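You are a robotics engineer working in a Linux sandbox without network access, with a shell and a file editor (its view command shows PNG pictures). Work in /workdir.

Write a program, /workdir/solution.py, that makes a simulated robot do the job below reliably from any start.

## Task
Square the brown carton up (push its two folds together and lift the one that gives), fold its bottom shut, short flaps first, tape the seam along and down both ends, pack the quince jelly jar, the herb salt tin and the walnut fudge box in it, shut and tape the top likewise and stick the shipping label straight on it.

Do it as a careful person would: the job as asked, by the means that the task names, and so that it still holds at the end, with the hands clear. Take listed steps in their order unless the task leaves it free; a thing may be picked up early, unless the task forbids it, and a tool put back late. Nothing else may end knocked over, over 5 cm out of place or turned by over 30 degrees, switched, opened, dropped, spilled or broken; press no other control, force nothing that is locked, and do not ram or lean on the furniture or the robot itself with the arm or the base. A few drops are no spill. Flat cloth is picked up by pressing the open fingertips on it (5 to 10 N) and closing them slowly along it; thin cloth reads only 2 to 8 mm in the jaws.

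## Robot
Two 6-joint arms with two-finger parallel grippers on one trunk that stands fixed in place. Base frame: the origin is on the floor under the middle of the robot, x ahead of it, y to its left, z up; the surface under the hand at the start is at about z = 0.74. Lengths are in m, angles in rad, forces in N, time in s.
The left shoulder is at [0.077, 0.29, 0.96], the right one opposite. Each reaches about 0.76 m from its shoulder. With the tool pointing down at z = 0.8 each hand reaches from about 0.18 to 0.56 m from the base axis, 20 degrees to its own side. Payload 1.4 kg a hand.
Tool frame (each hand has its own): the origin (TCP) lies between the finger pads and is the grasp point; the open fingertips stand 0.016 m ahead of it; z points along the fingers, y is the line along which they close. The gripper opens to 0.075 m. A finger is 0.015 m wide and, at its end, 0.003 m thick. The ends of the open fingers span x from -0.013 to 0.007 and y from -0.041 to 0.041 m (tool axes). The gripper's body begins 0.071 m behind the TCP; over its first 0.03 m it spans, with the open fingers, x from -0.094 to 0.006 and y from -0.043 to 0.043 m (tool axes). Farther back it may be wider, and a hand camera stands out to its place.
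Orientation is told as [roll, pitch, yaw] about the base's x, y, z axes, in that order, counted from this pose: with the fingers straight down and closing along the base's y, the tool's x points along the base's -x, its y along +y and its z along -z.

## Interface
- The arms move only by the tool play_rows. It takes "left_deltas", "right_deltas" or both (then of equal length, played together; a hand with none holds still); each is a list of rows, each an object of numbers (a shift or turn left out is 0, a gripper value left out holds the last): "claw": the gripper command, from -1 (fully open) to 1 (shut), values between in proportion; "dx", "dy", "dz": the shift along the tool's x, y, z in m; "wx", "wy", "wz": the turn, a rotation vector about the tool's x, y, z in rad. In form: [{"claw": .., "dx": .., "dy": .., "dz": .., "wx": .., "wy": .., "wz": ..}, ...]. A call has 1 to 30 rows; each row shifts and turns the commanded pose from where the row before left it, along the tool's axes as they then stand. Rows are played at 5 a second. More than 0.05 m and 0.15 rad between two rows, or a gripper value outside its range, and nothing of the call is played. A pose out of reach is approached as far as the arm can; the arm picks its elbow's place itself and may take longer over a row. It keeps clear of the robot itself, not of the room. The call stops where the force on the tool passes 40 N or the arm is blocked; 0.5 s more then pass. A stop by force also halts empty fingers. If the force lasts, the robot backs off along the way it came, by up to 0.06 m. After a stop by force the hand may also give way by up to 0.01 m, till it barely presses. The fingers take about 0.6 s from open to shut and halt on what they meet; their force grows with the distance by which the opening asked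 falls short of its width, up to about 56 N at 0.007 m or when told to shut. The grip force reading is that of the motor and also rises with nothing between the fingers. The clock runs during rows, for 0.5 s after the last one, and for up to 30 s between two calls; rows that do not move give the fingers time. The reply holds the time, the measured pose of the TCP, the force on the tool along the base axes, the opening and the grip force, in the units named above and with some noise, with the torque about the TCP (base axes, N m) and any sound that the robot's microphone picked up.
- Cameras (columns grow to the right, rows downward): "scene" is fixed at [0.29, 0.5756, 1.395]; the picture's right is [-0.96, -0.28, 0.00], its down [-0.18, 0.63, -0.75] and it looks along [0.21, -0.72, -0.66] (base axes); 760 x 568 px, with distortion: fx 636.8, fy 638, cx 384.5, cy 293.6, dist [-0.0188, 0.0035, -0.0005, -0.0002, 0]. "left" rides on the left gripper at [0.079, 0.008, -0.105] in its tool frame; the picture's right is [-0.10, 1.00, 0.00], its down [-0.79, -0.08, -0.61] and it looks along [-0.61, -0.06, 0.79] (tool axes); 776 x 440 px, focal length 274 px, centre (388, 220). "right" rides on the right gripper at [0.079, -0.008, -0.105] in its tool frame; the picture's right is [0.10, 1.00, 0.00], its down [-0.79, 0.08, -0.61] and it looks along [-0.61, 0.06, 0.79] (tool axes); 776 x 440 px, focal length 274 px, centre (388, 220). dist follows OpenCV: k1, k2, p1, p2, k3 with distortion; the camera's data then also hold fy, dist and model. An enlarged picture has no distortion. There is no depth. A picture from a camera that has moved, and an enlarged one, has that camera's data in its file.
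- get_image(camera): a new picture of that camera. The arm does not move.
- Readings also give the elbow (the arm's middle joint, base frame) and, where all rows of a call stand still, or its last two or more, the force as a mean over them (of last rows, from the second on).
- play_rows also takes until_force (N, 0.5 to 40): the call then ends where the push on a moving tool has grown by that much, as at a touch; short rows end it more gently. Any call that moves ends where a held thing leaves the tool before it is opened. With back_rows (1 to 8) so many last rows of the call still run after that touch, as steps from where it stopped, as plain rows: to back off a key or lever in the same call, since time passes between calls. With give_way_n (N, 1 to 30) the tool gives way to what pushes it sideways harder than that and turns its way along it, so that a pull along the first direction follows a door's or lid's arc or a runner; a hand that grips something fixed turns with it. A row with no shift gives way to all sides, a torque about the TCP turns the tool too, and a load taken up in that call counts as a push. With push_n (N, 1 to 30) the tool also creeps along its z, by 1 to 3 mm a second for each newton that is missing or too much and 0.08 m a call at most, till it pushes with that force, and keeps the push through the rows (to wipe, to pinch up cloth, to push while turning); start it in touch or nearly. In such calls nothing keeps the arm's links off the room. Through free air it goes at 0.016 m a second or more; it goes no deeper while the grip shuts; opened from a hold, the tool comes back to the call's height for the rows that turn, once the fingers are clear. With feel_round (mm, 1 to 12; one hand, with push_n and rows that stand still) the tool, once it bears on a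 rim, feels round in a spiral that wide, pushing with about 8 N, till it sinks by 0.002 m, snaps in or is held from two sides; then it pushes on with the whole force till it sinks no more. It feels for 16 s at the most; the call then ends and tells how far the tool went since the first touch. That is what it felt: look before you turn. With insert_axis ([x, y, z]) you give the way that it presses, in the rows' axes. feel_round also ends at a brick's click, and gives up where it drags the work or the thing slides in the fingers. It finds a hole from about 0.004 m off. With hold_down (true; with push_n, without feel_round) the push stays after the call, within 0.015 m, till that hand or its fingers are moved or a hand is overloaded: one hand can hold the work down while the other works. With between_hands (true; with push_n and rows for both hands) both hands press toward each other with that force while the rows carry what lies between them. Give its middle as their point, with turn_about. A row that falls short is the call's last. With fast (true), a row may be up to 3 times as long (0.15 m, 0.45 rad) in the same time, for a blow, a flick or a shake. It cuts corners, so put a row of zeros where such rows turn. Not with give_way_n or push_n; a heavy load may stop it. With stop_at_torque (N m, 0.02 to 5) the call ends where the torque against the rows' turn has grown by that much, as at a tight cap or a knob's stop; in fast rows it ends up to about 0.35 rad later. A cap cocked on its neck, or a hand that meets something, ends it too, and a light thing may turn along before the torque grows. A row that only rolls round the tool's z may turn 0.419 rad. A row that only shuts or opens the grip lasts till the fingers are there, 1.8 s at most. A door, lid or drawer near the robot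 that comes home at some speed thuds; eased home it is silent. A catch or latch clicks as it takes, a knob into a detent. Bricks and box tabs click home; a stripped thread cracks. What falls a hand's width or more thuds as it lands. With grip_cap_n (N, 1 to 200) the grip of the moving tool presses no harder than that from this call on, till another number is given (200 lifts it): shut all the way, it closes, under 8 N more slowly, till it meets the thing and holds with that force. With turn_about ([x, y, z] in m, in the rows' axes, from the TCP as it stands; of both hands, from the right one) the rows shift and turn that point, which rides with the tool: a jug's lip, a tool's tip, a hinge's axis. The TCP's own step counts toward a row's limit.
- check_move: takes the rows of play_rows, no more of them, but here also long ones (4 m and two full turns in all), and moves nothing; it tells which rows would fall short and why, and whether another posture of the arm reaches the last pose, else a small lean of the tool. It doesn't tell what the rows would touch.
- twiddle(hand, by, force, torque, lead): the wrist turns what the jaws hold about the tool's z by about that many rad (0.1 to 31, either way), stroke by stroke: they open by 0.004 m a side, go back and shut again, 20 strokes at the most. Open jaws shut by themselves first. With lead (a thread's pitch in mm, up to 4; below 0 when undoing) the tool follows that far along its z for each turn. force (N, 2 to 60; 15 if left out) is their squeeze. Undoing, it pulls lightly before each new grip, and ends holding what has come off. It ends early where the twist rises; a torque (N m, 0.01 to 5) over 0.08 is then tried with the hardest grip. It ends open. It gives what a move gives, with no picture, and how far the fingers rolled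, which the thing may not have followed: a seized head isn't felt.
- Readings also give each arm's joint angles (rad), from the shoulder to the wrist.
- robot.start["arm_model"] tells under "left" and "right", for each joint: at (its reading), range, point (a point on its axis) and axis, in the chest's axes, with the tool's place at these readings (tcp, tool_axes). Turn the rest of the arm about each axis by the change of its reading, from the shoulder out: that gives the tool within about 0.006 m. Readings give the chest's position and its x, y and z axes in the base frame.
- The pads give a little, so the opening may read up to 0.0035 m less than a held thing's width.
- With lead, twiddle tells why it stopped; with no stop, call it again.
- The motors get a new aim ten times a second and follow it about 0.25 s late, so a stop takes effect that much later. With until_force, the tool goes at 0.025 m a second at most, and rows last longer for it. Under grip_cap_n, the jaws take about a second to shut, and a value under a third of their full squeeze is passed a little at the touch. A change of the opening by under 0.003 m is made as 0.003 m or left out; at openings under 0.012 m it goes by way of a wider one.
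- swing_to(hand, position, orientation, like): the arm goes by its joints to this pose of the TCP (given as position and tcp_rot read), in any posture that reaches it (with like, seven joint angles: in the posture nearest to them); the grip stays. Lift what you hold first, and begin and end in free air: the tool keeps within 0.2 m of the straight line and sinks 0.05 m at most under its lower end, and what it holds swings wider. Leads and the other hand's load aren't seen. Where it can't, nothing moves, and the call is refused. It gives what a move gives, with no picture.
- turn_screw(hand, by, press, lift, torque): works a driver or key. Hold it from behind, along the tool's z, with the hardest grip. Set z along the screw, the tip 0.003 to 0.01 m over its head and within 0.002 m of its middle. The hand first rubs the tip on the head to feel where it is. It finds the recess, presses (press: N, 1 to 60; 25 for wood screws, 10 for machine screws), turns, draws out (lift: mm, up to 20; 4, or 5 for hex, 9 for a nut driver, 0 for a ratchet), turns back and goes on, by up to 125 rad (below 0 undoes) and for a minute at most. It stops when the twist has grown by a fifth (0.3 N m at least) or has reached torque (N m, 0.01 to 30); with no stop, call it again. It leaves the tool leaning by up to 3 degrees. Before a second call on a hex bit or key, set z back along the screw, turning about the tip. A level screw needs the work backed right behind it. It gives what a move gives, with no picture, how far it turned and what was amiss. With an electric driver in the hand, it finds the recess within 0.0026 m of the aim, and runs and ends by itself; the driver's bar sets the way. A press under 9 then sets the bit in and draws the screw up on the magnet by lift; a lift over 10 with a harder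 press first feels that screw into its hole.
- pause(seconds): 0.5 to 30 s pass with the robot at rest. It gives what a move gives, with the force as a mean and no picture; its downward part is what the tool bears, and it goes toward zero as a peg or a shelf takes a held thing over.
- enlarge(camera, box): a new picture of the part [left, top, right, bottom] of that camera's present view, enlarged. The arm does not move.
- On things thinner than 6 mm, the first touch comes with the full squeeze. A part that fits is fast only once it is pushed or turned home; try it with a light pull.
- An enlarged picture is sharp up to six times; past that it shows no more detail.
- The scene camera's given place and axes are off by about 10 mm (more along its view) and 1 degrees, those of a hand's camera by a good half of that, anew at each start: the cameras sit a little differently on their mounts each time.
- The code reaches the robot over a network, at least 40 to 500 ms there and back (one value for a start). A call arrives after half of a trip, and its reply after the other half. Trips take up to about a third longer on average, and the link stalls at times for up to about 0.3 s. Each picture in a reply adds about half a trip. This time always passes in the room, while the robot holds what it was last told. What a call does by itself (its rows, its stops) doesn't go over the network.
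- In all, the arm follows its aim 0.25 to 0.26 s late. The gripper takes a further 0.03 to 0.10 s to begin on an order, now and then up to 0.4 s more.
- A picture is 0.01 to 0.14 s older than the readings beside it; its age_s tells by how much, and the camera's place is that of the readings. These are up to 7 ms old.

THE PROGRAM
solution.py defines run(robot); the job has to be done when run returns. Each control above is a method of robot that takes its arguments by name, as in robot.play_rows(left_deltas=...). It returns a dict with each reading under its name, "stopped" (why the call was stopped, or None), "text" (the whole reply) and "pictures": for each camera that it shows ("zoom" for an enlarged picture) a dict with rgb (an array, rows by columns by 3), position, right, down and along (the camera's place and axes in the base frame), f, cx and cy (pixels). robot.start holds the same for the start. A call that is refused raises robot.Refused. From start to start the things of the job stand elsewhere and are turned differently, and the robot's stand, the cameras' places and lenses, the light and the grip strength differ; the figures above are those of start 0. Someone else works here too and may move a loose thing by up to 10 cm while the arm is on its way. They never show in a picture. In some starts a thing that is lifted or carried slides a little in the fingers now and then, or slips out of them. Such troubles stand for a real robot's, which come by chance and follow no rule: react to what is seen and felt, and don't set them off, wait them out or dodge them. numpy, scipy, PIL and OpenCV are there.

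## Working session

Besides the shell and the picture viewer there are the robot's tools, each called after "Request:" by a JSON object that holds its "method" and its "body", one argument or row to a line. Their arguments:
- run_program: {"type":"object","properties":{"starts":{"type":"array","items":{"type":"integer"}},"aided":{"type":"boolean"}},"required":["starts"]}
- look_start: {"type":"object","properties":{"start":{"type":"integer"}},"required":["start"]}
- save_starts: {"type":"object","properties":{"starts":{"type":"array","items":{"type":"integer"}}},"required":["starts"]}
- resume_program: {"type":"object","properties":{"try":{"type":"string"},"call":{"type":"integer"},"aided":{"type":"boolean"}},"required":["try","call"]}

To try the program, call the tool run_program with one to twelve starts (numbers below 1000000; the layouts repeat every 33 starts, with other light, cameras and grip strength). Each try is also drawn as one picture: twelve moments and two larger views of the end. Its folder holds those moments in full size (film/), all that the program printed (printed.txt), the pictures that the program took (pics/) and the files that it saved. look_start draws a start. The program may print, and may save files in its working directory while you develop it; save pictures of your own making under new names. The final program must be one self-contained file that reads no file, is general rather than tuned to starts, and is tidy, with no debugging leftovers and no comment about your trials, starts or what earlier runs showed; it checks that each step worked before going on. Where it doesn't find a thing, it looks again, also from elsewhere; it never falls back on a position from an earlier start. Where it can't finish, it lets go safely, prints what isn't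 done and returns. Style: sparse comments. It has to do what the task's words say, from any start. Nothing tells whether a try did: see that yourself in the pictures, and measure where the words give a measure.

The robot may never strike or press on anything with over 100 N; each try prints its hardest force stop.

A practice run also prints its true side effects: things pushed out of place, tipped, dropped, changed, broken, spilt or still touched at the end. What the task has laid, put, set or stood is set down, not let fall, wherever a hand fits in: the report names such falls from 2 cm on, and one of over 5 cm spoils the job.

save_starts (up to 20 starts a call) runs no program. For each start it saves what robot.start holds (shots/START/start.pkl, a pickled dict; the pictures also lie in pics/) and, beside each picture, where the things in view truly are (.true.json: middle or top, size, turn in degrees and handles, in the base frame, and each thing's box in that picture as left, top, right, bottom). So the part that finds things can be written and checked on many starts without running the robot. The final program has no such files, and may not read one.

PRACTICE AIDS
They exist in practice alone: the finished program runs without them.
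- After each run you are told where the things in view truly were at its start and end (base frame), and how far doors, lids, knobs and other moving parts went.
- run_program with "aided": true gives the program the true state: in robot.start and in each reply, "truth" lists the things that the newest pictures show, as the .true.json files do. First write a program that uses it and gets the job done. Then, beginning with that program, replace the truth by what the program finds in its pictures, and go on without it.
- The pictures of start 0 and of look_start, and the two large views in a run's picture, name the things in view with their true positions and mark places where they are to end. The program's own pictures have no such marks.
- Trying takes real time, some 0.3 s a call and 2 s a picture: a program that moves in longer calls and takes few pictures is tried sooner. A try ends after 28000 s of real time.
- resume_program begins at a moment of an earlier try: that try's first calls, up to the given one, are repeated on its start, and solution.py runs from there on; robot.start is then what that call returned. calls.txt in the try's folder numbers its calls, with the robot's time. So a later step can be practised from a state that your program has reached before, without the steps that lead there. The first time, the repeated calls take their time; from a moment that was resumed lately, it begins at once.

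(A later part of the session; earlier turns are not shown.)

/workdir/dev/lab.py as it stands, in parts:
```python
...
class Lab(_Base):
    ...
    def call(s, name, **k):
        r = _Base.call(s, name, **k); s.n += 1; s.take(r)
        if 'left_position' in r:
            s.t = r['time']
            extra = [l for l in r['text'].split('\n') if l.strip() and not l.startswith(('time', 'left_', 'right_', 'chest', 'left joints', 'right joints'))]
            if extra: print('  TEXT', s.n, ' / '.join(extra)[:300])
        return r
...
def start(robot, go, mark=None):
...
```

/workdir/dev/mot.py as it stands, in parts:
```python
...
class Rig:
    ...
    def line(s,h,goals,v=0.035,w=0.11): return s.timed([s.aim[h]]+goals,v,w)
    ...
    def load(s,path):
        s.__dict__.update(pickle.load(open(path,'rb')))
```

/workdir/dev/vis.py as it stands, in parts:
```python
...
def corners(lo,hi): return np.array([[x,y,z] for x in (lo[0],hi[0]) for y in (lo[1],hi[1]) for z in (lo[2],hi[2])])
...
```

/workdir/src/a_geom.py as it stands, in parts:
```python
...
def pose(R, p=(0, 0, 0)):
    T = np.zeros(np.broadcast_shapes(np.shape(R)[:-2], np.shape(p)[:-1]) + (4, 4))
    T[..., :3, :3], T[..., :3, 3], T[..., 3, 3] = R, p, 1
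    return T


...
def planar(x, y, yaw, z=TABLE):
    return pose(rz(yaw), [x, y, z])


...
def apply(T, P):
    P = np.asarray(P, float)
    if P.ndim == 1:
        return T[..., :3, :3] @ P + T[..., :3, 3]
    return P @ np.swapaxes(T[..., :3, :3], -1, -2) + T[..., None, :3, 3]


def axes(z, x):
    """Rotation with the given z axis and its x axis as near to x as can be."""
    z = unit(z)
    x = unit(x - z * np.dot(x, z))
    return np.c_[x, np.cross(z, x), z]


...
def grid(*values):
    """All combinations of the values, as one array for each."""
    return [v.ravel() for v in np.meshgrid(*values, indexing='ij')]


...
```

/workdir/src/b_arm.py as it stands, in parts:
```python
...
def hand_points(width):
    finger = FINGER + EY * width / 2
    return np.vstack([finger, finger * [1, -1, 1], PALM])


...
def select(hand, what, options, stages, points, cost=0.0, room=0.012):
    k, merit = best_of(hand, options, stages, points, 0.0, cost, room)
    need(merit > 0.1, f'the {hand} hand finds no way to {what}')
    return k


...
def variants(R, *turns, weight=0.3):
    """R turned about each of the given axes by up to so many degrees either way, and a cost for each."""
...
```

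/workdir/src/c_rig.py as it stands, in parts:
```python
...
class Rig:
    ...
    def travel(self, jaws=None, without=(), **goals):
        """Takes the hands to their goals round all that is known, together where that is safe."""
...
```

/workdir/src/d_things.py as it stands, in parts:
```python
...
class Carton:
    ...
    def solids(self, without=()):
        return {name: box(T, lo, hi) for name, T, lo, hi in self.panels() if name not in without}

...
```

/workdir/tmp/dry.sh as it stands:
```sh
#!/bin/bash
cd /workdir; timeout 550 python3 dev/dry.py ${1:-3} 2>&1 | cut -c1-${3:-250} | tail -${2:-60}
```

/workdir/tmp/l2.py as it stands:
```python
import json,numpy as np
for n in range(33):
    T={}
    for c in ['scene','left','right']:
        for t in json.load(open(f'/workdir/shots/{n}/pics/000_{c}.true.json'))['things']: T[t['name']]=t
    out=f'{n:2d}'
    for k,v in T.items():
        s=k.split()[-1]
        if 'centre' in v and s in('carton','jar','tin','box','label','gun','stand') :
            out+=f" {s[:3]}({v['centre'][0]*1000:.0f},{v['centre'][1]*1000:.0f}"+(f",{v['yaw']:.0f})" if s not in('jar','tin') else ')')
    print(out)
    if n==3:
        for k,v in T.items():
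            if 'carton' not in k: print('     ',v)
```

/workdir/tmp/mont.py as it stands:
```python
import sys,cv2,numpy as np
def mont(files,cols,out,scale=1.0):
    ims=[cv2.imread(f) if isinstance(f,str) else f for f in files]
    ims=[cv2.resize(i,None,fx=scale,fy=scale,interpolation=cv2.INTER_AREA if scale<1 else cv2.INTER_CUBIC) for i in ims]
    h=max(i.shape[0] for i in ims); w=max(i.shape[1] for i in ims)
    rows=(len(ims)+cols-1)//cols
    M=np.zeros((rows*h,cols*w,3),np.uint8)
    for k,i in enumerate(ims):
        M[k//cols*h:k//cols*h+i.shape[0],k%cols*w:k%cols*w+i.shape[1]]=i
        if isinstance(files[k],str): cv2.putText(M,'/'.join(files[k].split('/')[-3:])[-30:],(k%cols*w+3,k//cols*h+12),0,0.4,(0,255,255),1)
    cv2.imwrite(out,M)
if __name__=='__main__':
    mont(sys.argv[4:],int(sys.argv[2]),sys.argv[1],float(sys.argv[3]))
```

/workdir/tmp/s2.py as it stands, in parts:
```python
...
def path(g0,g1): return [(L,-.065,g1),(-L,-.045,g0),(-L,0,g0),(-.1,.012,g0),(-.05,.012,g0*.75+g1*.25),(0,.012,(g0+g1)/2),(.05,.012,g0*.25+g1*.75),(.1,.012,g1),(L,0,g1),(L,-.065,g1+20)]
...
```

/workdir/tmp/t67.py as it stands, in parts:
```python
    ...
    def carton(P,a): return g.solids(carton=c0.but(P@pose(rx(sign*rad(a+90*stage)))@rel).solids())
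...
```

Request:
{"method": "resume_program", "body": {
  "try": "068_start3",
  "call": 347,
  "aided": true
}}

```text
start 3: the program ran to its end; ended at 700 s after 44 calls; force stops 0; side effects: none; picture: runs/069_start3/film.png
truly, at the start (base frame, m): brown carton middle [0.445, -0.167, 0.742], turned -90.0 degrees; quince jelly jar middle [0.446, 0.01, 0.777], turned -90.0 degrees; brown carton inside top [0.398, -0.167, 0.816], turned -90.0 degrees; herb salt tin middle [0.446, 0.11, 0.77], turned -90.0 degrees; walnut fudge box middle [0.317, 0.093, 0.758], turned 64.0 degrees; shipping label middle [0.559, 0.05, 0.815], turned -90.0 degrees; brown carton left bottom flap middle [0.359, -0.135, 0.748], turned to 0.0 degrees (shut 90.0, open 0.0); brown carton front bottom flap middle [0.355, -0.167, 0.742], turned to 0.0 degrees (shut 90.0, open 0.0); brown carton left wall middle [0.445, -0.135, 0.748], turned to 2.0 degrees (shut 90.0, open 0.0); brown carton back bottom flap middle [0.355, -0.312, 0.751], turned to 0.0 degrees (shut 90.0, open 0.0); brown carton right bottom flap middle [0.359, -0.345, 0.744], turned to -0.0 degrees (shut 90.0, open 0.0); brown carton back wall middle [0.445, -0.312, 0.751], turned to 178.0 degrees (shut 90.0, open 0.0); brown carton left top flap middle [0.532, -0.135, 0.748], turned to 0.0 degrees (shut 90.0, open 0.0); brown carton front top flap middle [0.536, -0.167, 0.742], turned to 0.0 degrees (shut 90.0, open 0.0); brown carton right wall middle [0.445, -0.345, 0.744], turned to 2.0 degrees (shut 90.0, open 0.0); label stand middle [0.589, 0.05, 0.777], turned -90.0 degrees
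truly, at the end (base frame, m): brown carton middle [0.412, -0.246, 0.795], turned 135.0 degrees; walnut fudge box middle [0.48, -0.174, 0.765], turned -45.0 degrees; shipping label middle [0.559, 0.05, 0.815], turned -90.0 degrees; brown carton front top flap middle [0.438, -0.22, 0.848], turned to 90.3 degrees (shut 90.0, open 0.0); brown carton left top flap middle [0.512, -0.243, 0.844], turned to 90.0 degrees (shut 90.0, open 0.0); brown carton right top flap middle [0.415, -0.143, 0.844], turned to 90.0 degrees (shut 90.0, open 0.0); brown carton back top flap middle [0.489, -0.165, 0.848], turned to 90.3 degrees (shut 90.0, open 0.0); brown carton left wall middle [0.539, -0.268, 0.795], turned to 88.9 degrees (shut 90.0, open 0.0); brown carton right wall middle [0.388, -0.117, 0.795], turned to 88.9 degrees (shut 90.0, open 0.0); brown carton front bottom flap middle [0.438, -0.22, 0.742], turned to 90.0 degrees (shut 90.0, open 0.0); brown carton back wall middle [0.515, -0.139, 0.795], turned to 91.1 degrees (shut 90.0, open 0.0); label stand middle [0.589, 0.05, 0.777], turned -90.0 degrees; red tape gun middle [0.352, -0.667, 0.769], turned 27.0 degrees
truly, parts that move: brown carton left bottom flap turns from 90 (shut) to 0 (open) degrees: 0 at the start, 0 to 89.9 on the way, 89.7 at the end; brown carton front bottom flap turns from 90 (shut) to 0 (open) degrees: 0 at the start, 0 to 90 on the way, 90 at the end; brown carton left wall turns from 90 (shut) to 0 (open) degrees: 2 at the start, 2 to 88.9 on the way, 88.9 at the end; brown carton back bottom flap turns from 90 (shut) to 0 (open) degrees: 0 at the start, 0 to 0 on the way, 0 at the end; brown carton right bottom flap turns from 90 (shut) to 0 (open) degrees: -0 at the start, -0 to -0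 on the way, -0 at the end; brown carton back wall turns from 90 (shut) to 0 (open) degrees: 178 at the start, 91.1 to 178 on the way, 91.1 at the end; brown carton left top flap turns from 90 (shut) to 0 (open) degrees: 0 at the start, -1.3 to 138.9 on the way, 90 at the end; brown carton front top flap turns from 90 (shut) to 0 (open) degrees: 0 at the start, -2.4 to 90.3 on the way, 90.3 at the end
  l hold the flaps down: m=0.87 k=9 z=[ 0.5  -0.5  -0.71] x=[-0.5  0.5 -0.7]
[353 608s] hold_shut mid=[ 464 -193  795] x=[-0.71  0.71 -0.  ] y=[ 0. -0. -1.] wall=91.1 bb=90 fb=90 lb=90 rb=90 bt=90 ft=90 lt=90 rt=90
[354 608s] (shut) mid=[ 464 -193  795] x=[-0.71  0.71 -0.  ] y=[ 0. -0. -1.] wall=91.1 bb=90 fb=90 lb=90 rb=90 bt=90 l:[46  3 -4] e=[ 6  4 -4] r:[-11 144 179] e=[-3  0  5]
   gun [0.351, -0.668, 0.769] 27.0 off [3 1]
[364 630s] (ready) mid=[ 464 -193  795] x=[-0.71  0.71 -0.  ] y=[ 0. -0. -1.] wall=91.1 bb=90 fb=90 lb=90 rb=90 bt=90 l:[50  3 -9] e=[10  3 -9] r:[-152   -1  -58] e=[-2 -1  2]
  TEXT 365 heard: rip, snap, rip, rip
  TEXT 366 heard: rip
[367 641s] (half) mid=[ 464 -193  795] x=[-0.71  0.71 -0.  ] y=[ 0. -0. -1.] wall=91.1 bb=90 fb=90 lb=90 rb=90 bt=90 l:[49  4 -8] e=[ 9  4 -8] r:[-57   0  11] e=[ 3  0 -1]
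  l hold_aside: m=0.69 k=22 z=[-0.28 -0.88 -0.38] x=[-0.3  0.5 -0.8]
  TEXT 373 heard: rip, rip, rip
  TEXT 374 heard: rip, rip, snap, rip
[375 662s] (down) mid=[ 464 -193  795] x=[-0.71  0.71 -0.  ] y=[ 0. -0. -1.] wall=91.1 bb=90 fb=90 lb=90 rb=90 bt=90 l:[ 58 -55  -4] e=[ 3 -2 -4] r:[121   4 -69] e=[ 0  4 -7]
  TEXT 376 heard: snap
[377 667s] (cut) mid=[ 464 -193  795] x=[-0.71  0.71 -0.  ] y=[ 0. -0. -1.] wall=91.1 bb=90 fb=90 lb=90 rb=90 bt=90 l:[ 58 -55  -4] e=[ 3 -2 -4] r:[146  -1 -65] e=[ 1 -1 -3]
MARK taped call 387
the left hand cannot reach
```

```bash
cd /workdir; ls runs/069_start3/pics | tail -8; python tmp/mont.py tmp/a.png 2 1 runs/069_start3/pics/*zoom.png $(ls runs/069_start3/pics/*right.png | tail -1); cat runs/062_start3/printed.txt | cut -c1-260 | tail -22; cat runs/063_start3/printed.txt | cut -c1-260 | head -24
```

```text
431_scene.json
431_scene.png
433_scene.json
433_scene.png
444_zoom.json
444_zoom.png
446_right.json
446_right.png
  TEXT 147 heard: rip, rip
[148 242s] (-120.5, -8, 84) mid=[ 439 -180  866] x=[-0.62  0.78  0.  ] y=[ 0.  0. -1.] wall=87.8 bb=90 fb=90 lb=90 rb=90 l:[42  1 -9] e=[ 0  2 -8] r:[-116   -1   -9] e=[ 4 -1 -1]
  TEXT 149 heard: rip
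[150 245s] (-110, 8.4, 82) mid=[ 439 -180  866] x=[-0.62  0.78  0.  ] y=[ 0.  0. -1.] wall=87.8 bb=90 fb=90 lb=90 rb=90 l:[42  1 -9] e=[ 0  2 -8] r:[-88  -3  11] e=[22 -3  2]
  TEXT 151 heard: rip
[152 248s] (-60, 12, 68) mid=[ 439 -180  866] x=[-0.62  0.78 -0.  ] y=[ 0.  0. -1.] wall=87.8 bb=90 fb=90 lb=90 rb=90 l:[42  1 -9] e=[-1  2 -8] r:[-55   1  11] e=[ 5  1 -1]
  press: merit 0.88 z=[ 0.11 -0.8  -0.59] x=[-0.62  0.41 -0.67]
[159 258s] left on mid=[ 438 -181  866] x=[-0.62  0.78  0.  ] y=[-0.  0. -1.] wall=87.8 bb=90 fb=90 lb=90 rb=90 l:[ 43 -51  -6] e=[ 3  2 -6] r:[-56   1  11] e=[ 4  1 -1]
MARK half call 159
  TEXT 160 heard: rip, rip, rip
[161 262s] (98, 12, 32) mid=[ 438 -181  866] x=[-0.62  0.78 -0.  ] y=[-0. -0. -1.] wall=87.8 bb=90 fb=90 lb=90 rb=90 l:[ 43 -51  -6] e=[ 3  2 -6] r:[95  3  9] e=[-3  3 -3]
  TEXT 162 right hand out of reach, approached as far as the arm can: row 4 (row 4: the arm would meet the other arm; short by 0.004 m and 0.017 rad)
FAILED cut
  press: merit 0.62 z=[-0.11 -0.9  -0.42] x=[-0.9   0.28 -0.35]
[166 269s] left on mid=[ 438 -181  866] x=[-0.62  0.78 -0.  ] y=[ 0.  0. -1.] wall=87.8 bb=90 fb=90 lb=90 rb=90 l:[ 57 -50  -6] e=[ 2  3 -6] r:[-56   2  11] e=[ 4  2 -1]
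  TEXT 167 heard: rip, rip, rip
[168 273s] (98, 12, 43) mid=[ 438 -181  866] x=[-0.62  0.78 -0.  ] y=[ 0.  0. -1.] wall=87.8 bb=90 fb=90 lb=90 rb=90 l:[ 57 -50  -6] e=[ 2  3 -6] r:[95  3 10] e=[-3  3 -2]
[170 276s] (110, 8.4, 42) mid=[ 438 -181  866] x=[-0.62  0.78 -0.  ] y=[ 0.  0. -1.] wall=87.8 bb=90 fb=90 lb=90 rb=90 l:[ 57 -50  -6] e=[ 2  3 -6] r:[103   3  11] e=[-7  3  3]
  TEXT 171 heard: rip
[172 279s] (120.5, -9, 36) mid=[ 438 -181  866] x=[-0.62  0.78 -0.  ] y=[ 0.  0. -1.] wall=87.8 bb=90 fb=90 lb=90 rb=90 l:[ 57 -49  -6] e=[ 2  4 -6] r:[119   2 -11] e=[-1  2 -2]
  TEXT 173 heard: rip
[174 282s] (120.5, -62, 30) mid=[ 438 -181  866] x=[-0.62  0.78 -0.  ] y=[ 0.  0. -1.] wall=87.8 bb=90 fb=90 lb=90 rb=90 l:[ 57 -49  -6] e=[ 2  4 -6] r:[121   1 -68] e=[ 1  1 -6]
MARK down call 174
[176 283s] (120.5, -62, 38) mid=[ 438 -181  866] x=[-0.62  0.78 -0.  ] y=[ 0.  0. -1.] wall=87.8 bb=90 fb=90 lb=90 rb=90 l:[ 57 -49  -6] e=[ 2  4 -6] r:[120  -1 -58] e=[-1 -1  4]
[178 285s] (120.5, -62, 46) mid=[ 438 -181  866] x=[-0.62  0.78 -0.  ] y=[ 0.  0. -1.] wall=87.8 bb=90 fb=90 lb=90 rb=90 l:[ 57 -49  -6] e=[ 2  4 -6] r:[119  -1 -57] e=[-2 -1  5]
  TEXT 179 heard: snap
[180 286s] (120.5, -62, 54) mid=[ 438 -181  866] x=[-0.62  0.78 -0.  ] y=[ 0. -0. -1.] wall=87.8 bb=90 fb=90 lb=90 rb=90 l:[ 57 -49  -6] e=[ 2  4 -6] r:[120  -2 -56] e=[-1 -2  6]
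[182 288s] (120.5, -62, 62) mid=[ 438 -182  866] x=[-0.62  0.78  0.  ] y=[-0. -0. -1.] wall=87.8 bb=90 fb=90 lb=90 rb=90 l:[ 57 -49  -6] e=[ 2  4 -6] r:[121 -13 -47] e=[  1 -13  15]
[184 291s] (145.5, -62, 62) mid=[ 438 -182  866] x=[-0.62  0.78  0.  ] y=[-0. -0. -1.] wall=87.8 bb=90 fb=90 lb=90 rb=90 l:[ 57 -49  -6] e=[ 2  4 -6] r:[147  -2 -62] e=[ 2 -2  0]
MARK cut call 186
[189 298s] (-80, 12, 70) mid=[ 438 -181  866] x=[-0.62  0.78 -0.  ] y=[ 0. -0. -1.] wall=87.8 bb=90 fb=90 lb=90 rb=90 l:[ 57 -94  -6] e=[ 2  4 -6] r:[-80   3  11] e=[ 0  3 -1]
[191 302s] (-57, 12, 60) mid=[ 438 -181  866] x=[-0.62  0.78 -0.  ] y=[ 0. -0. -1.] wall=87.8 bb=90 fb=90 lb=90 rb=90 l:[ 57 -94  -6] e=[ 2  4 -6] r:[-57   1  11] e=[ 0  1 -1]
[193 305s] (-24, 12, 60) mid=[ 438 -181  866] x=[-0.62  0.78 -0.  ] y=[ 0. -0. -1.] wall=87.8 bb=90 fb=90 lb=90 rb=90 l:[ 57 -94  -6] e=[ 2  4 -6] r:[-23   1  11] e=[ 1  1 -1]
[195 309s] (19, 12, 60) mid=[ 438 -181  866] x=[-0.62  0.78 -0.  ] y=[ 0. -0. -1.] wall=87.8 bb=90 fb=90 lb=90 rb=90 l:[ 57 -94  -6] e=[ 2  4 -6] r:[21  1 12] e=[2 1 0]
[197 312s] (72, 12, 60) mid=[ 438 -181  866] x=[-0.62  0.78 -0.  ] y=[ 0. -0. -1.] wall=87.8 bb=90 fb=90 lb=90 rb=90 l:[ 57 -94  -6] e=[ 2  4 -6] r:[70 -4 12] e=[-2 -4  0]
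[199 315s] (92, 30, 55) mid=[ 438 -181  866] x=[-0.62  0.78 -0.  ] y=[ 0. -0. -1.] wall=87.8 bb=90 fb=90 lb=90 rb=90 l:[ 57 -94  -6] e=[ 2  4 -6] r:[96  0 25] e=[ 4  0 -5]
```

View /workdir/tmp/a.png

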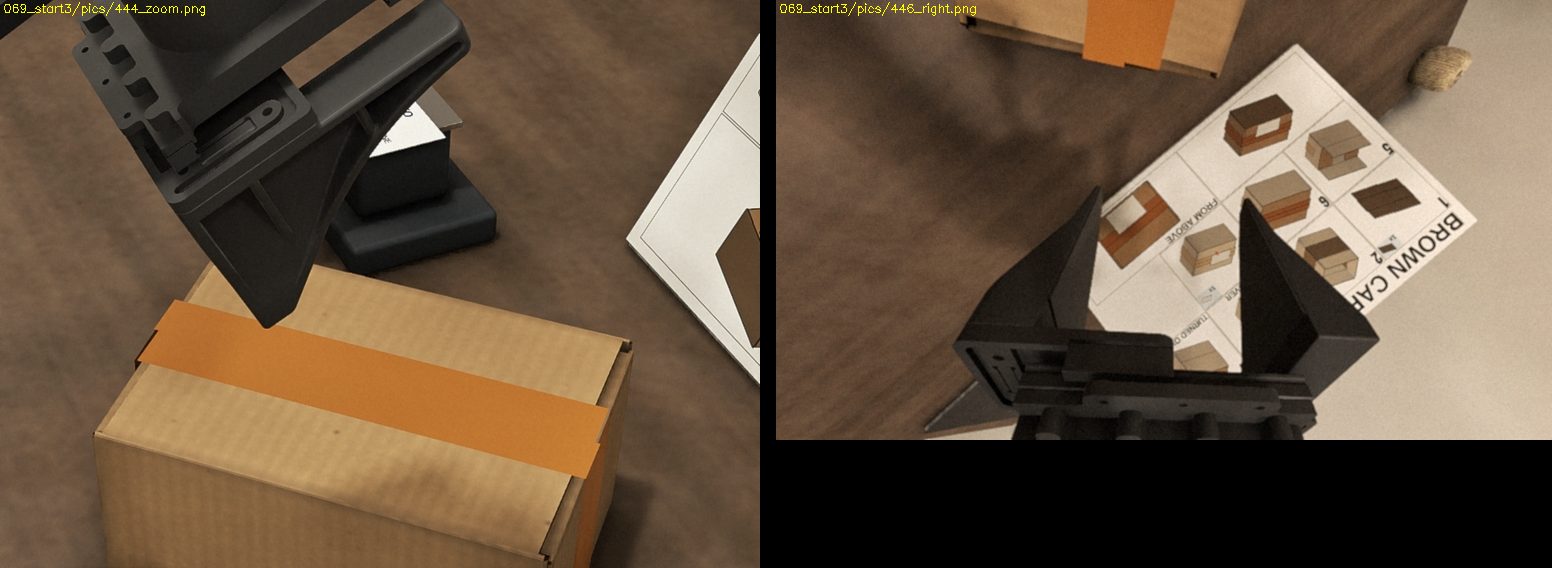

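```bash
cd /workdir
cat > src/e_camera.py <<'E'
# ---------------------------------------------------------------- cameras

def camera_pose(data):
    u, _, v = np.linalg.svd(np.c_[data['right'], data['down'], data['along']])
    return pose(u @ v, data['position'])


def view_pose(rig, hand, target, direction, distance, spread=24):
    """A free pose from which the hand's camera sees the target, beside the fingers, along about that direction."""
    arm = rig[hand]
    sight = axes(direction, [.3, .5, .1])
    sights, cost = variants(sight, (sight[:, 0], spread), (sight[:, 1], spread), weight=0.6)
    sights, cost = sights[::3], cost[::3]
    u, v, roll = grid((-.5, 0, .5), (-.45, -.25), rad(np.arange(0, 360, 20)))
    inside = rz(roll) @ np.array([axes([a, b, 1], EX).T for a, b in zip(u, v)])
    cameras = pose(sights[:, None] @ inside, (target - sights[:, :, 2] * distance)[:, None])
    options = cameras.reshape(-1, 4, 4) @ inv(arm.mount @ arm.lens)
    cost = (cost[:, None] + abs(u) * 0.2).ravel()
    cost += 0.05 * np.abs(ik(hand, options)[0] - ik(hand, arm.aim)[0]).max(1)
    points = np.vstack([hand_points(OPEN), arm.load])
    return options[select(hand, 'look', options, [(np.eye(4), rig.solids(hand))], points, cost, 0.03)]
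E
cat >> dev/lab.py <<'E'
def lenses(g,n=3):
    st=pickle.load(open(f'/workdir/shots/{n}/start.pkl','rb'))
    for h in HANDS: g[h].lens=inv(Arm(h,st).read)@camera_pose(st['pictures'][h])
def closeup(g,h,target,d,dist,size,spread=24):
    g.travel(**{h:view_pose(g,h,target,d,dist,spread)},jaws={h:OPEN}); C=g[h].now()@g[h].mount@g[h].lens; Y=apply(inv(C),target); u=Y[:2]/Y[2]*274+[388,220]; w=size/Y[2]*137
    u=np.clip(u,[w,w*.75],[776-w,440-w*.75]); g.call('enlarge',camera=h,box=[int(v) for v in (u[0]-w,u[1]-w*.75,u[0]+w,u[1]+w*.75)])
E
cat > solution.py <<'E'
import sys; sys.path.insert(0,'/workdir/dev')
from lab import *
def run(robot): start(robot,go,'/workdir/runs/069_start3/mark_taped.pkl')
def go(g):
    lenses(g); lid=g.carton.lid(); X=lid[:3,0]
    closeup(g,'left',apply(lid,[.108,0,-.03]),-X-EZ*.6,.2,.2); g.travel(left=REST['left'])
    closeup(g,'right',apply(lid,[-.108,0,-.03]),X-EZ*.6,.2,.2)
    closeup(g,'left',np.array([.559,.05,.815]),np.array([.5,0,-.5]),.2,.2)
    closeup(g,'left',np.array([.559,.05,.815]),np.array([.1,-1,-.3]),.2,.2)
E
bash tmp/dry.sh 3 12 200
```

```text
  l look: m=1.00 k=1458 z=[ 0.46 -0.47 -0.75] x=[-0.6  0.5 -0.7]
  r look: m=1.00 k=1720 z=[ 0.29  0.41 -0.86] x=[ 0.3 -0.9 -0.3]
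  l look: m=1.00 k=1456 z=[ 0.6 -0.1 -0.8] x=[-0.8 -0.3 -0.6]
  l look: m=1.00 k=1440 z=[ 0.07 -0.91 -0.41] x=[-0.2  0.4 -0.9]
dry ok 17.3
```

Request:
{"method": "resume_program", "body": {
  "try": "069_start3",
  "call": 387,
  "aided": true
}}

```text
start 3: the program ran to its end; ended at 714 s after 9 calls; force stops 0; side effects: none; picture: runs/070_start3/film.png
truly, at the start (base frame, m): brown carton middle [0.445, -0.167, 0.742], turned -90.0 degrees; quince jelly jar middle [0.446, 0.01, 0.777], turned -90.0 degrees; brown carton inside top [0.398, -0.167, 0.816], turned -90.0 degrees; herb salt tin middle [0.446, 0.11, 0.77], turned -90.0 degrees; walnut fudge box middle [0.317, 0.093, 0.758], turned 64.0 degrees; shipping label middle [0.559, 0.05, 0.815], turned -90.0 degrees; brown carton left bottom flap middle [0.359, -0.135, 0.748], turned to 0.0 degrees (shut 90.0, open 0.0); brown carton front bottom flap middle [0.355, -0.167, 0.742], turned to 0.0 degrees (shut 90.0, open 0.0); brown carton left wall middle [0.445, -0.135, 0.748], turned to 2.0 degrees (shut 90.0, open 0.0); brown carton back bottom flap middle [0.355, -0.312, 0.751], turned to 0.0 degrees (shut 90.0, open 0.0); brown carton right bottom flap middle [0.359, -0.345, 0.744], turned to -0.0 degrees (shut 90.0, open 0.0); brown carton back wall middle [0.445, -0.312, 0.751], turned to 178.0 degrees (shut 90.0, open 0.0); brown carton left top flap middle [0.532, -0.135, 0.748], turned to 0.0 degrees (shut 90.0, open 0.0); brown carton front top flap middle [0.536, -0.167, 0.742], turned to 0.0 degrees (shut 90.0, open 0.0); brown carton right wall middle [0.445, -0.345, 0.744], turned to 2.0 degrees (shut 90.0, open 0.0); label stand middle [0.589, 0.05, 0.777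], turned -90.0 degrees
truly, at the end (base frame, m): brown carton middle [0.412, -0.246, 0.795], turned 135.0 degrees; shipping label middle [0.559, 0.05, 0.815], turned -90.0 degrees; brown carton left top flap middle [0.512, -0.243, 0.844], turned to 90.0 degrees (shut 90.0, open 0.0); brown carton left wall middle [0.539, -0.268, 0.795], turned to 88.9 degrees (shut 90.0, open 0.0); label stand middle [0.589, 0.05, 0.777], turned -90.0 degrees; brown carton back top flap middle [0.489, -0.165, 0.848], turned to 90.3 degrees (shut 90.0, open 0.0); brown carton front top flap middle [0.438, -0.22, 0.848], turned to 90.3 degrees (shut 90.0, open 0.0); brown carton back wall middle [0.515, -0.139, 0.795], turned to 91.1 degrees (shut 90.0, open 0.0); brown carton back bottom flap middle [0.489, -0.165, 0.742], turned to 90.0 degrees (shut 90.0, open 0.0); brown carton right top flap middle [0.415, -0.143, 0.844], turned to 90.0 degrees (shut 90.0, open 0.0); carton leaflet middle [0.805, -0.24, 0.873], turned -90.0 degrees; brown carton front bottom flap middle [0.438, -0.22, 0.742], turned to 90.0 degrees (shut 90.0, open 0.0); brown carton right bottom flap middle [0.415, -0.143, 0.745], turned to 89.7 degrees (shut 90.0, open 0.0); brown carton right wall middle [0.388, -0.117, 0.795], turned to 88.9 degrees (shut 90.0, open 0.0)
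truly, parts that move: brown carton left bottom flap turns from 90 (shut) to 0 (open) degrees: 0 at the start, 0 to 0 on the way, 0 at the end; brown carton front bottom flap turns from 90 (shut) to 0 (open) degrees: 0 at the start, 0 to 90 on the way, 90 at the end; brown carton left wall turns from 90 (shut) to 0 (open) degrees: 2 at the start, 2 to 88.9 on the way, 88.9 at the end; brown carton back bottom flap turns from 90 (shut) to 0 (open) degrees: 0 at the start, 0 to 90 on the way, 90 at the end; brown carton right bottom flap turns from 90 (shut) to 0 (open) degrees: -0 at the start, -0 to 89.7 on the way, 89.7 at the end; brown carton back wall turns from 90 (shut) to 0 (open) degrees: 178 at the start, 91.1 to 178 on the way, 91.1 at the end; brown carton left top flap turns from 90 (shut) to 0 (open) degrees: 0 at the start, 0 to 90 on the way, 90 at the end; brown carton front top flap turns from 90 (shut) to 0 (open) degrees: 0 at the start, 0 to 90.3 on the way, 90.3 at the end
  l look: m=1.00 k=1458 z=[ 0.46 -0.47 -0.75] x=[-0.6  0.5 -0.7]
  r look: m=1.00 k=1720 z=[ 0.29  0.41 -0.86] x=[ 0.3 -0.9 -0.3]
  l look: m=1.00 k=1456 z=[ 0.6 -0.1 -0.8] x=[-0.8 -0.3 -0.6]
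  l look: m=1.00 k=1440 z=[ 0.07 -0.91 -0.41] x=[-0.2  0.4 -0.9]
```

```bash
cd /workdir; ls runs/070_start3/pics | tail -9; python tmp/mont.py tmp/a.png 2 0.95 $(ls runs/070_start3/pics/*zoom.png | tail -4)
```

```text
450_zoom.json
450_zoom.png
453_zoom.json
453_zoom.png
455_zoom.json
455_zoom.png
457_zoom.json
457_zoom.png
```

View /workdir/tmp/a.png

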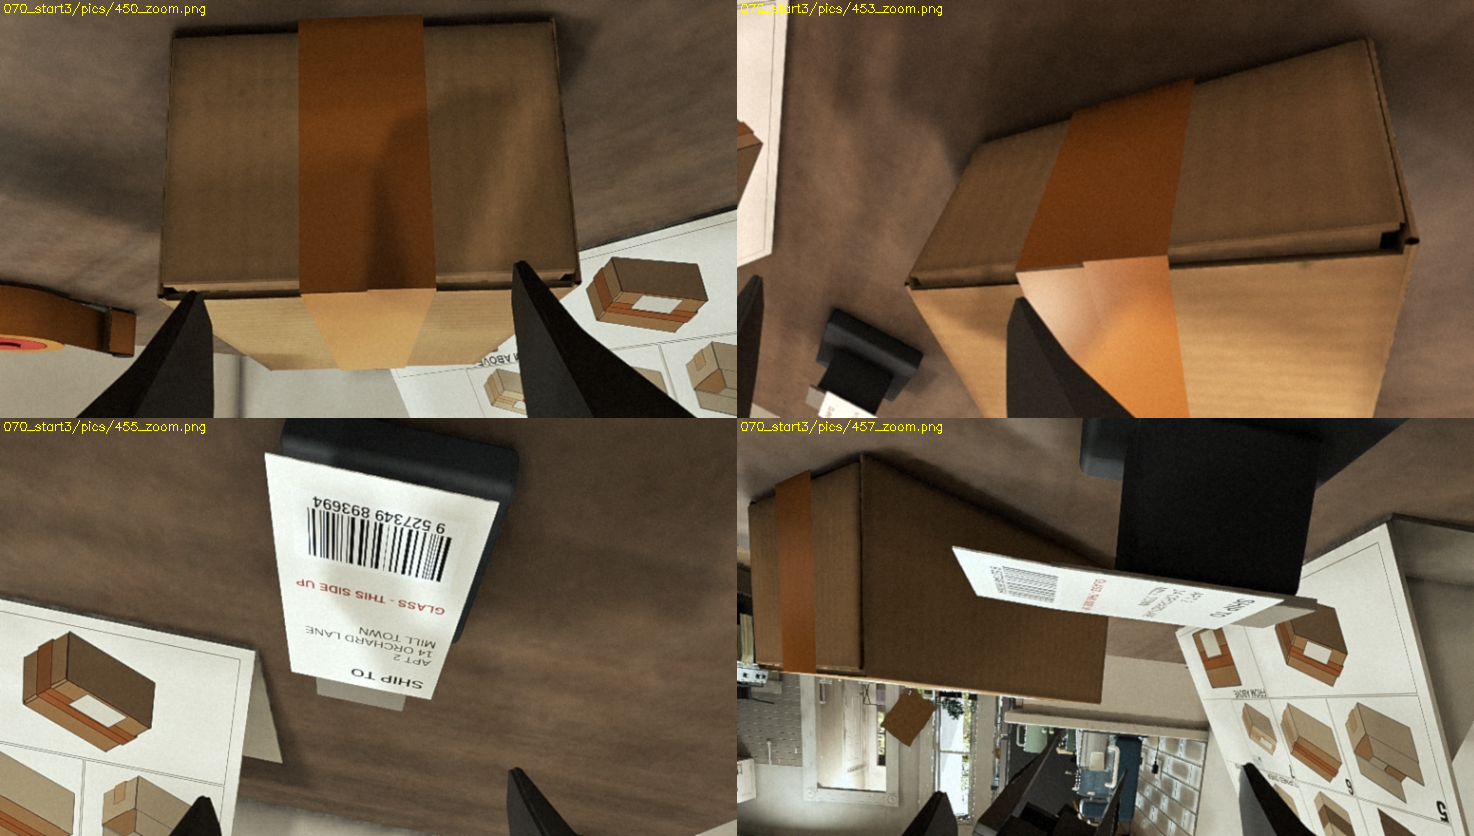

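```bash
cd /workdir; ls runs/070_start3/film | head -30; python - <<'E'
import json,glob
for c in ['scene','left','right']:
    d=json.load(open(f'/workdir/shots/3/pics/000_{c}.true.json'))
    print(c,[k for k in d])
    for t in d['things']:
        if 'label' in t['name'] or 'inside' in t['name'] or 'leaflet' in t['name'] or 'gun' in t['name']: print(t)
E
python tmp/l2.py | cut -c1-200 | grep -v '^  '; ls runs/00[1-5]*/pics | grep zoom.png | head -30
```

```text
00_595s.png
01_595s.png
02_626s.png
03_626s.png
04_626s.png
05_662s.png
06_662s.png
07_698s.png
08_698s.png
09_698s.png
10_714s.png
11_714s.png
scene ['time_s', 'things']
{'name': 'brown carton inside', 'top': [0.398, -0.167, 0.816], 'size': [0.198, 0.133], 'yaw': -90.0}
{'name': 'shipping label', 'centre': [0.559, 0.05, 0.815], 'size': [0.064, 0.1, 0.0], 'yaw': -90.0, 'tilt': 0, 'foot_top_z': [0.814, 0.816], 'box': [370, 160, 444, 197]}
{'name': 'label stand', 'centre': [0.589, 0.05, 0.777], 'size': [0.09, 0.105, 0.075], 'yaw': -90.0, 'tilt': 0, 'foot_top_z': [0.74, 0.815], 'box': [389, 161, 464, 233]}
left ['time_s', 'things']
{'name': 'brown carton inside', 'top': [0.398, -0.167, 0.816], 'size': [0.198, 0.133], 'yaw': -90.0}
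{'name': 'shipping label', 'centre': [0.559, 0.05, 0.815], 'size': [0.064, 0.1, 0.0], 'yaw': -90.0, 'tilt': 0, 'foot_top_z': [0.814, 0.816], 'box': [329, 258, 384, 305]}
{'name': 'label stand', 'centre': [0.589, 0.05, 0.777], 'size': [0.09, 0.105, 0.075], 'yaw': -90.0, 'tilt': 0, 'foot_top_z': [0.74, 0.815], 'box': [333, 241, 393, 310]}
right ['time_s', 'things']
{'name': 'brown carton inside', 'top': [0.398, -0.167, 0.816], 'size': [0.198, 0.133], 'yaw': -90.0}
{'name': 'shipping label', 'centre': [0.559, 0.05, 0.815], 'size': [0.064, 0.1, 0.0], 'yaw': -90.0, 'tilt': 0, 'foot_top_z': [0.814, 0.816], 'box': [449, 289, 464, 316]}
{'name': 'label stand', 'centre': [0.589, 0.05, 0.777], 'size': [0.09, 0.105, 0.075], 'yaw': -90.0, 'tilt': 0, 'foot_top_z': [0.74, 0.815], 'box': [431, 258, 465, 321]}
 0 car(514,-99,-78) jar(470,96) tin(494,234) box(373,190,99) lab(607,147,-79) sta(636,152,-79) gun(503,-435,12)
 1 car(445,-71,-110) jar(416,130) tin(387,230) box(278,198,121) lab(533,115,-71) sta(561,125,-71)
 2 car(441,-183,-95) jar(452,32) tin(469,134) box(365,72,-101) lab(550,42,-82)
 3 car(445,-167,-90) jar(446,10) tin(446,110) box(317,93,64) lab(559,50,-90) sta(589,50,-90)
 4 car(491,-227,-78) jar(430,-26) tin(452,89) box(325,-50,148) lab(554,-35,-88) gun(452,-558,-2) sta(584,-34,-88)
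 5 car(521,-193,-63) jar(480,84) tin(509,181) box(391,123,-75) lab(624,106,-102) gun(552,-523,23)
 6 jar(498,165) tin(504,246) box(386,179,-61) lab(625,173,-104)
 7 car(436,-164,-112) jar(376,45) tin(426,150) box(309,150,83) lab(548,61,-106)
 8 car(474,5,-108) jar(434,180) tin(456,279) box(327,229,-44) lab(598,188,-73) sta(626,197,-73)
 9 car(469,-104,-73) jar(448,170) tin(439,277) box(339,169,48) lab(557,213,-127)
10 car(390,-141,-98) jar(410,42) tin(431,174) box(298,104,-179) lab(543,110,-110)
11 car(408,-154,-63) jar(406,98) tin(418,211) box(269,144,-151) lab(539,139,-92) gun(445,-483,-1)
12 car(474,-157,-88) jar(440,65) tin(459,162) box(342,68,-76) lab(566,74,-104)
13 car(440,-147,-117) jar(431,80) tin(446,167) box(323,119,-41) lab(547,43,-81)
14 car(438,-75,-79) jar(455,98) tin(482,192) box(341,183,-23) lab(593,167,-99) gun(456,-439,-15)
15 car(488,-129,-116) jar(504,52) tin(504,151) box(406,82,-73) lab(616,69,-98)
16 car(504,-198,-99) jar(449,20) tin(415,137) box(325,97,109) lab(553,39,-109) sta(581,30,-109)
17 car(475,-179,-75) jar(468,86) tin(442,177) box(319,128,90) lab(570,93,-81)
18 car(413,-213,-83) jar(396,10) tin(423,139) box(293,52,30) lab(496,36,-111)
19 car(467,-61,-87) jar(458,126) tin(437,228) box(331,201,-79) lab(564,147,-81) sta(593,152,-81)
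20 car(427,-97,-85) jar(446,132) tin(439,212) box(337,160,11) lab(553,185,-118)
21 car(419,-21,-63) jar(451,168) tin(447,286) box(327,249,-121) lab(565,207,-87) sta(594,208,-87)
22 car(478,-128,-61) jar(492,51) tin(483,140) box(384,78,113) lab(612,91,-119)
23 car(543,-111,-108) jar(519,63) tin(540,164) box(432,134,-95) lab(681,127,-122)
24 car(422,-152,-168) jar(589,59) tin(676,151) box(570,179,-122) lab(685,-24,-156) gun(295,-372,-51)
25 car(446,-51,-60) jar(437,116) tin(440,205) box(332,191,-96) lab(598,132,-53) sta(622,150,-53)
26 car(454,-63,-114) jar(457,129) tin(475,209) box(342,216,-138) lab(574,174,-103)
27 car(496,-17,-90) jar(496,160) tin(496,260) box(399,229,-113) lab(609,200,-90)
28 car(502,-115,-70) jar(441,62) tin(459,178) box(369,151,-92) lab(566,78,-80) sta(595,83,-80)
29 car(485,-181,-96) jar(428,45) tin(423,160) box(318,101,-73) lab(546,116,-88)
30 car(446,-157,-74) jar(497,137) tin(508,229) box(394,142,68) lab(630,141,-111)
31 car(505,-193,-108) jar(453,38) tin(451,116) box(344,11,-157) lab(560,26,-98) sta(589,21,-98) gun(443,-567,5)
32 car(522,-169,-85) jar(526,30) tin(513,106) box(362,15,91) lab(646,14,-104) gun(502,-483,3)
001_zoom.png
002_zoom.png
003_zoom.png
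004_zoom.png
005_zoom.png
006_zoom.png
```

View /workdir/runs/069_start3/film.png

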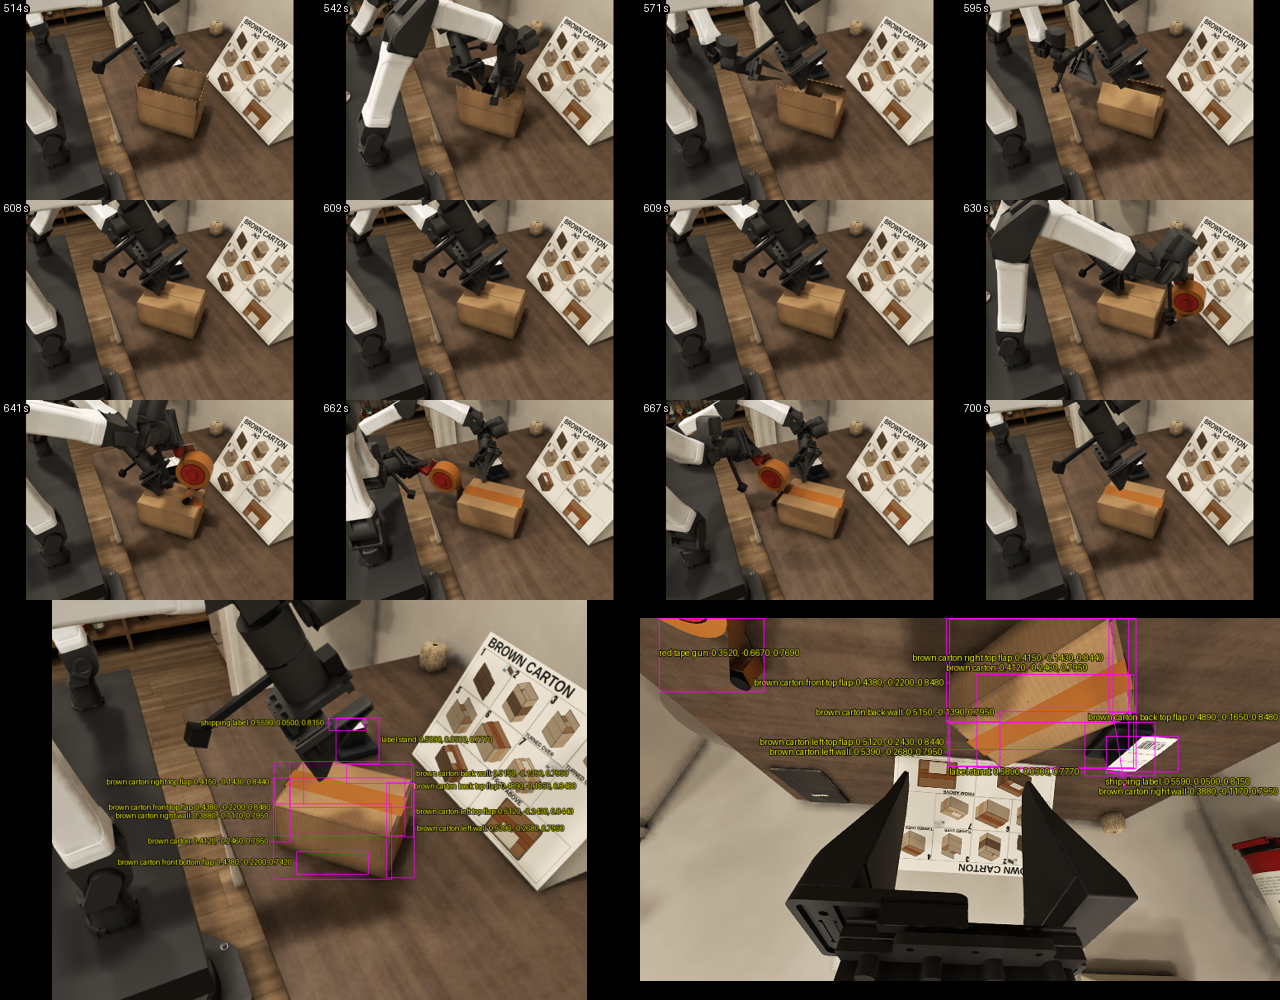

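```bash
cd /workdir; ls runs/00[1-5]*/pics/*zoom.png | head; python tmp/mont.py tmp/a.png 3 0.68 $(ls runs/00[1-5]*/pics/*zoom.png | head -6)
```

```text
runs/003_start2/pics/001_zoom.png
runs/003_start2/pics/002_zoom.png
runs/003_start2/pics/003_zoom.png
runs/003_start2/pics/004_zoom.png
runs/003_start2/pics/005_zoom.png
runs/003_start2/pics/006_zoom.png
```

View /workdir/tmp/a.png

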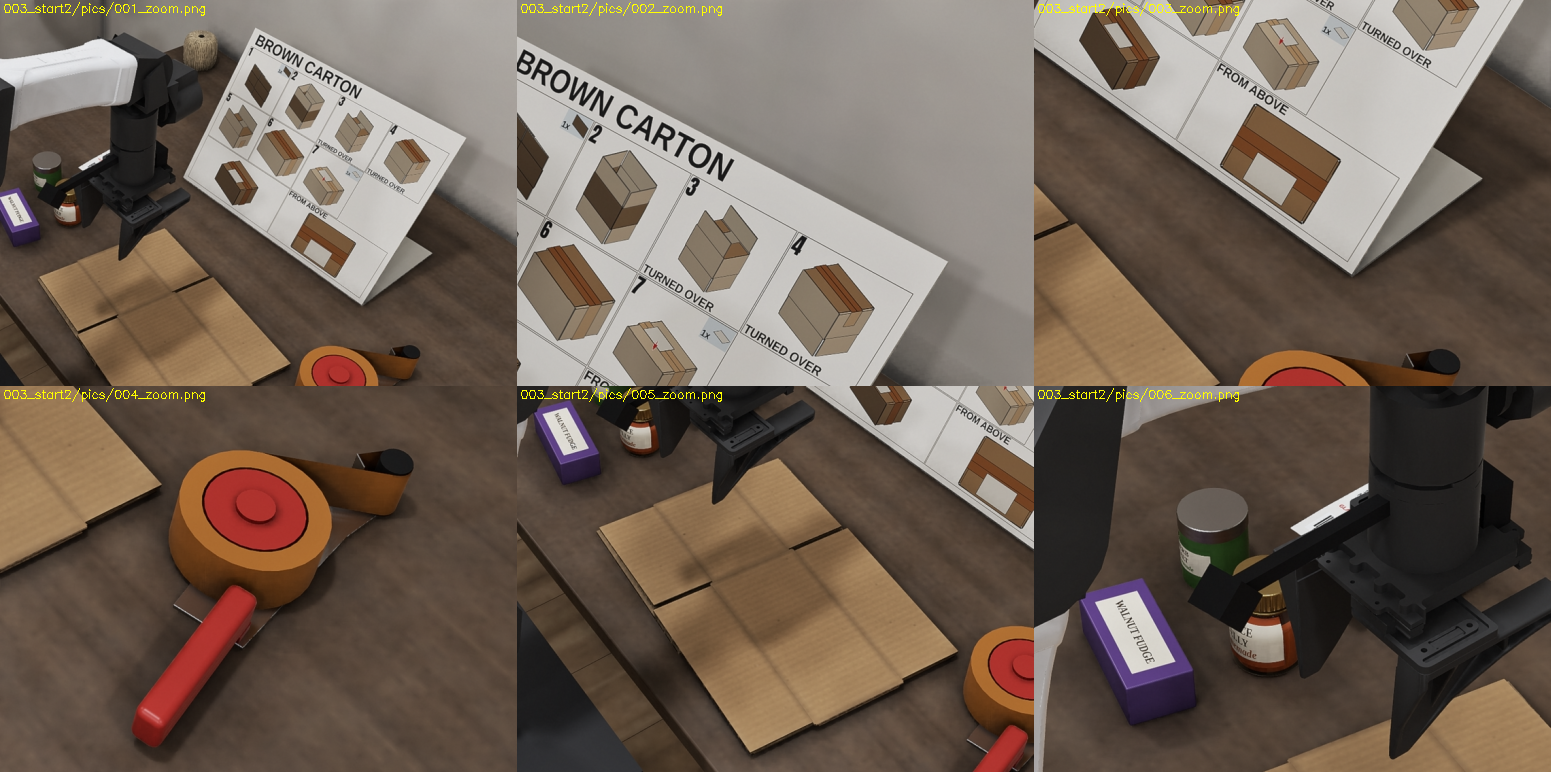

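```bash
cd /workdir; cat > tmp/o2.py <<'E'
import sys; sys.path.insert(0,'/workdir/dev')
from lab import *
import json
g=Lab.__new__(Lab); g.__dict__.update(pickle.load(open('runs/069_start3/mark_taped.pkl','rb'))); lenses(g); a=g['left']; out=[]
for n in (455,457):
    j=json.load(open(f'runs/070_start3/pics/{n}_zoom.json')); im=cv2.imread(f'runs/070_start3/pics/{n}_zoom.png'); print({k:v for k,v in j.items()})
    read=camera_pose(j)@inv(a.lens); T=fk('left',ik('left',read)[0]+a.offsets)@a.mount@a.lens
    def pr(X): Y=apply(inv(T),X); return Y[...,:2]/Y[...,2:]*j['f']+[j['cx'],j['cy']]
    L=planar(.559,.05,0)
    def wire(lo,hi,col):
        P=np.array([[x,y,z] for x in (lo[0],hi[0]) for y in (lo[1],hi[1]) for z in (lo[2],hi[2])]); U=pr(apply(L,P)).astype(int)
        for i in range(8):
            for b in (1,2,4):
                if not i&b: cv2.line(im,tuple(U[i]),tuple(U[i|b]),col,1,cv2.LINE_AA)
    wire([-.05,-.032,.075],[.05,.032,.075],(0,255,0)); wire([0,-.03,.015],[.06,.03,.074],(255,0,255)); wire([-.0225,-.045,0],[.0825,.045,.015],(255,255,0)); out.append((255*(im/255)**.6).astype(np.uint8))
cv2.imwrite('tmp/a.png',np.hstack(out))
E
python tmp/o2.py | cut -c1-400
```

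```text
{'position': [0.3936, 0.0622, 0.9503], 'right': [-0.0602, 0.9786, -0.1967], 'down': [0.2826, 0.2057, 0.9369], 'along': [0.9574, 0.0007, -0.2889], 'f': 547.9, 'cx': 394.0, 'cy': 440.0, 'age_s': 0.033}
{'position': [0.5343, 0.2572, 0.8543], 'right': [0.9871, 0.1214, -0.104], 'down': [0.0686, 0.2654, 0.9617], 'along': [0.1443, -0.9564, 0.2537], 'f': 540.5, 'cx': 391.0, 'cy': 434.1, 'age_s': 0.047}
```

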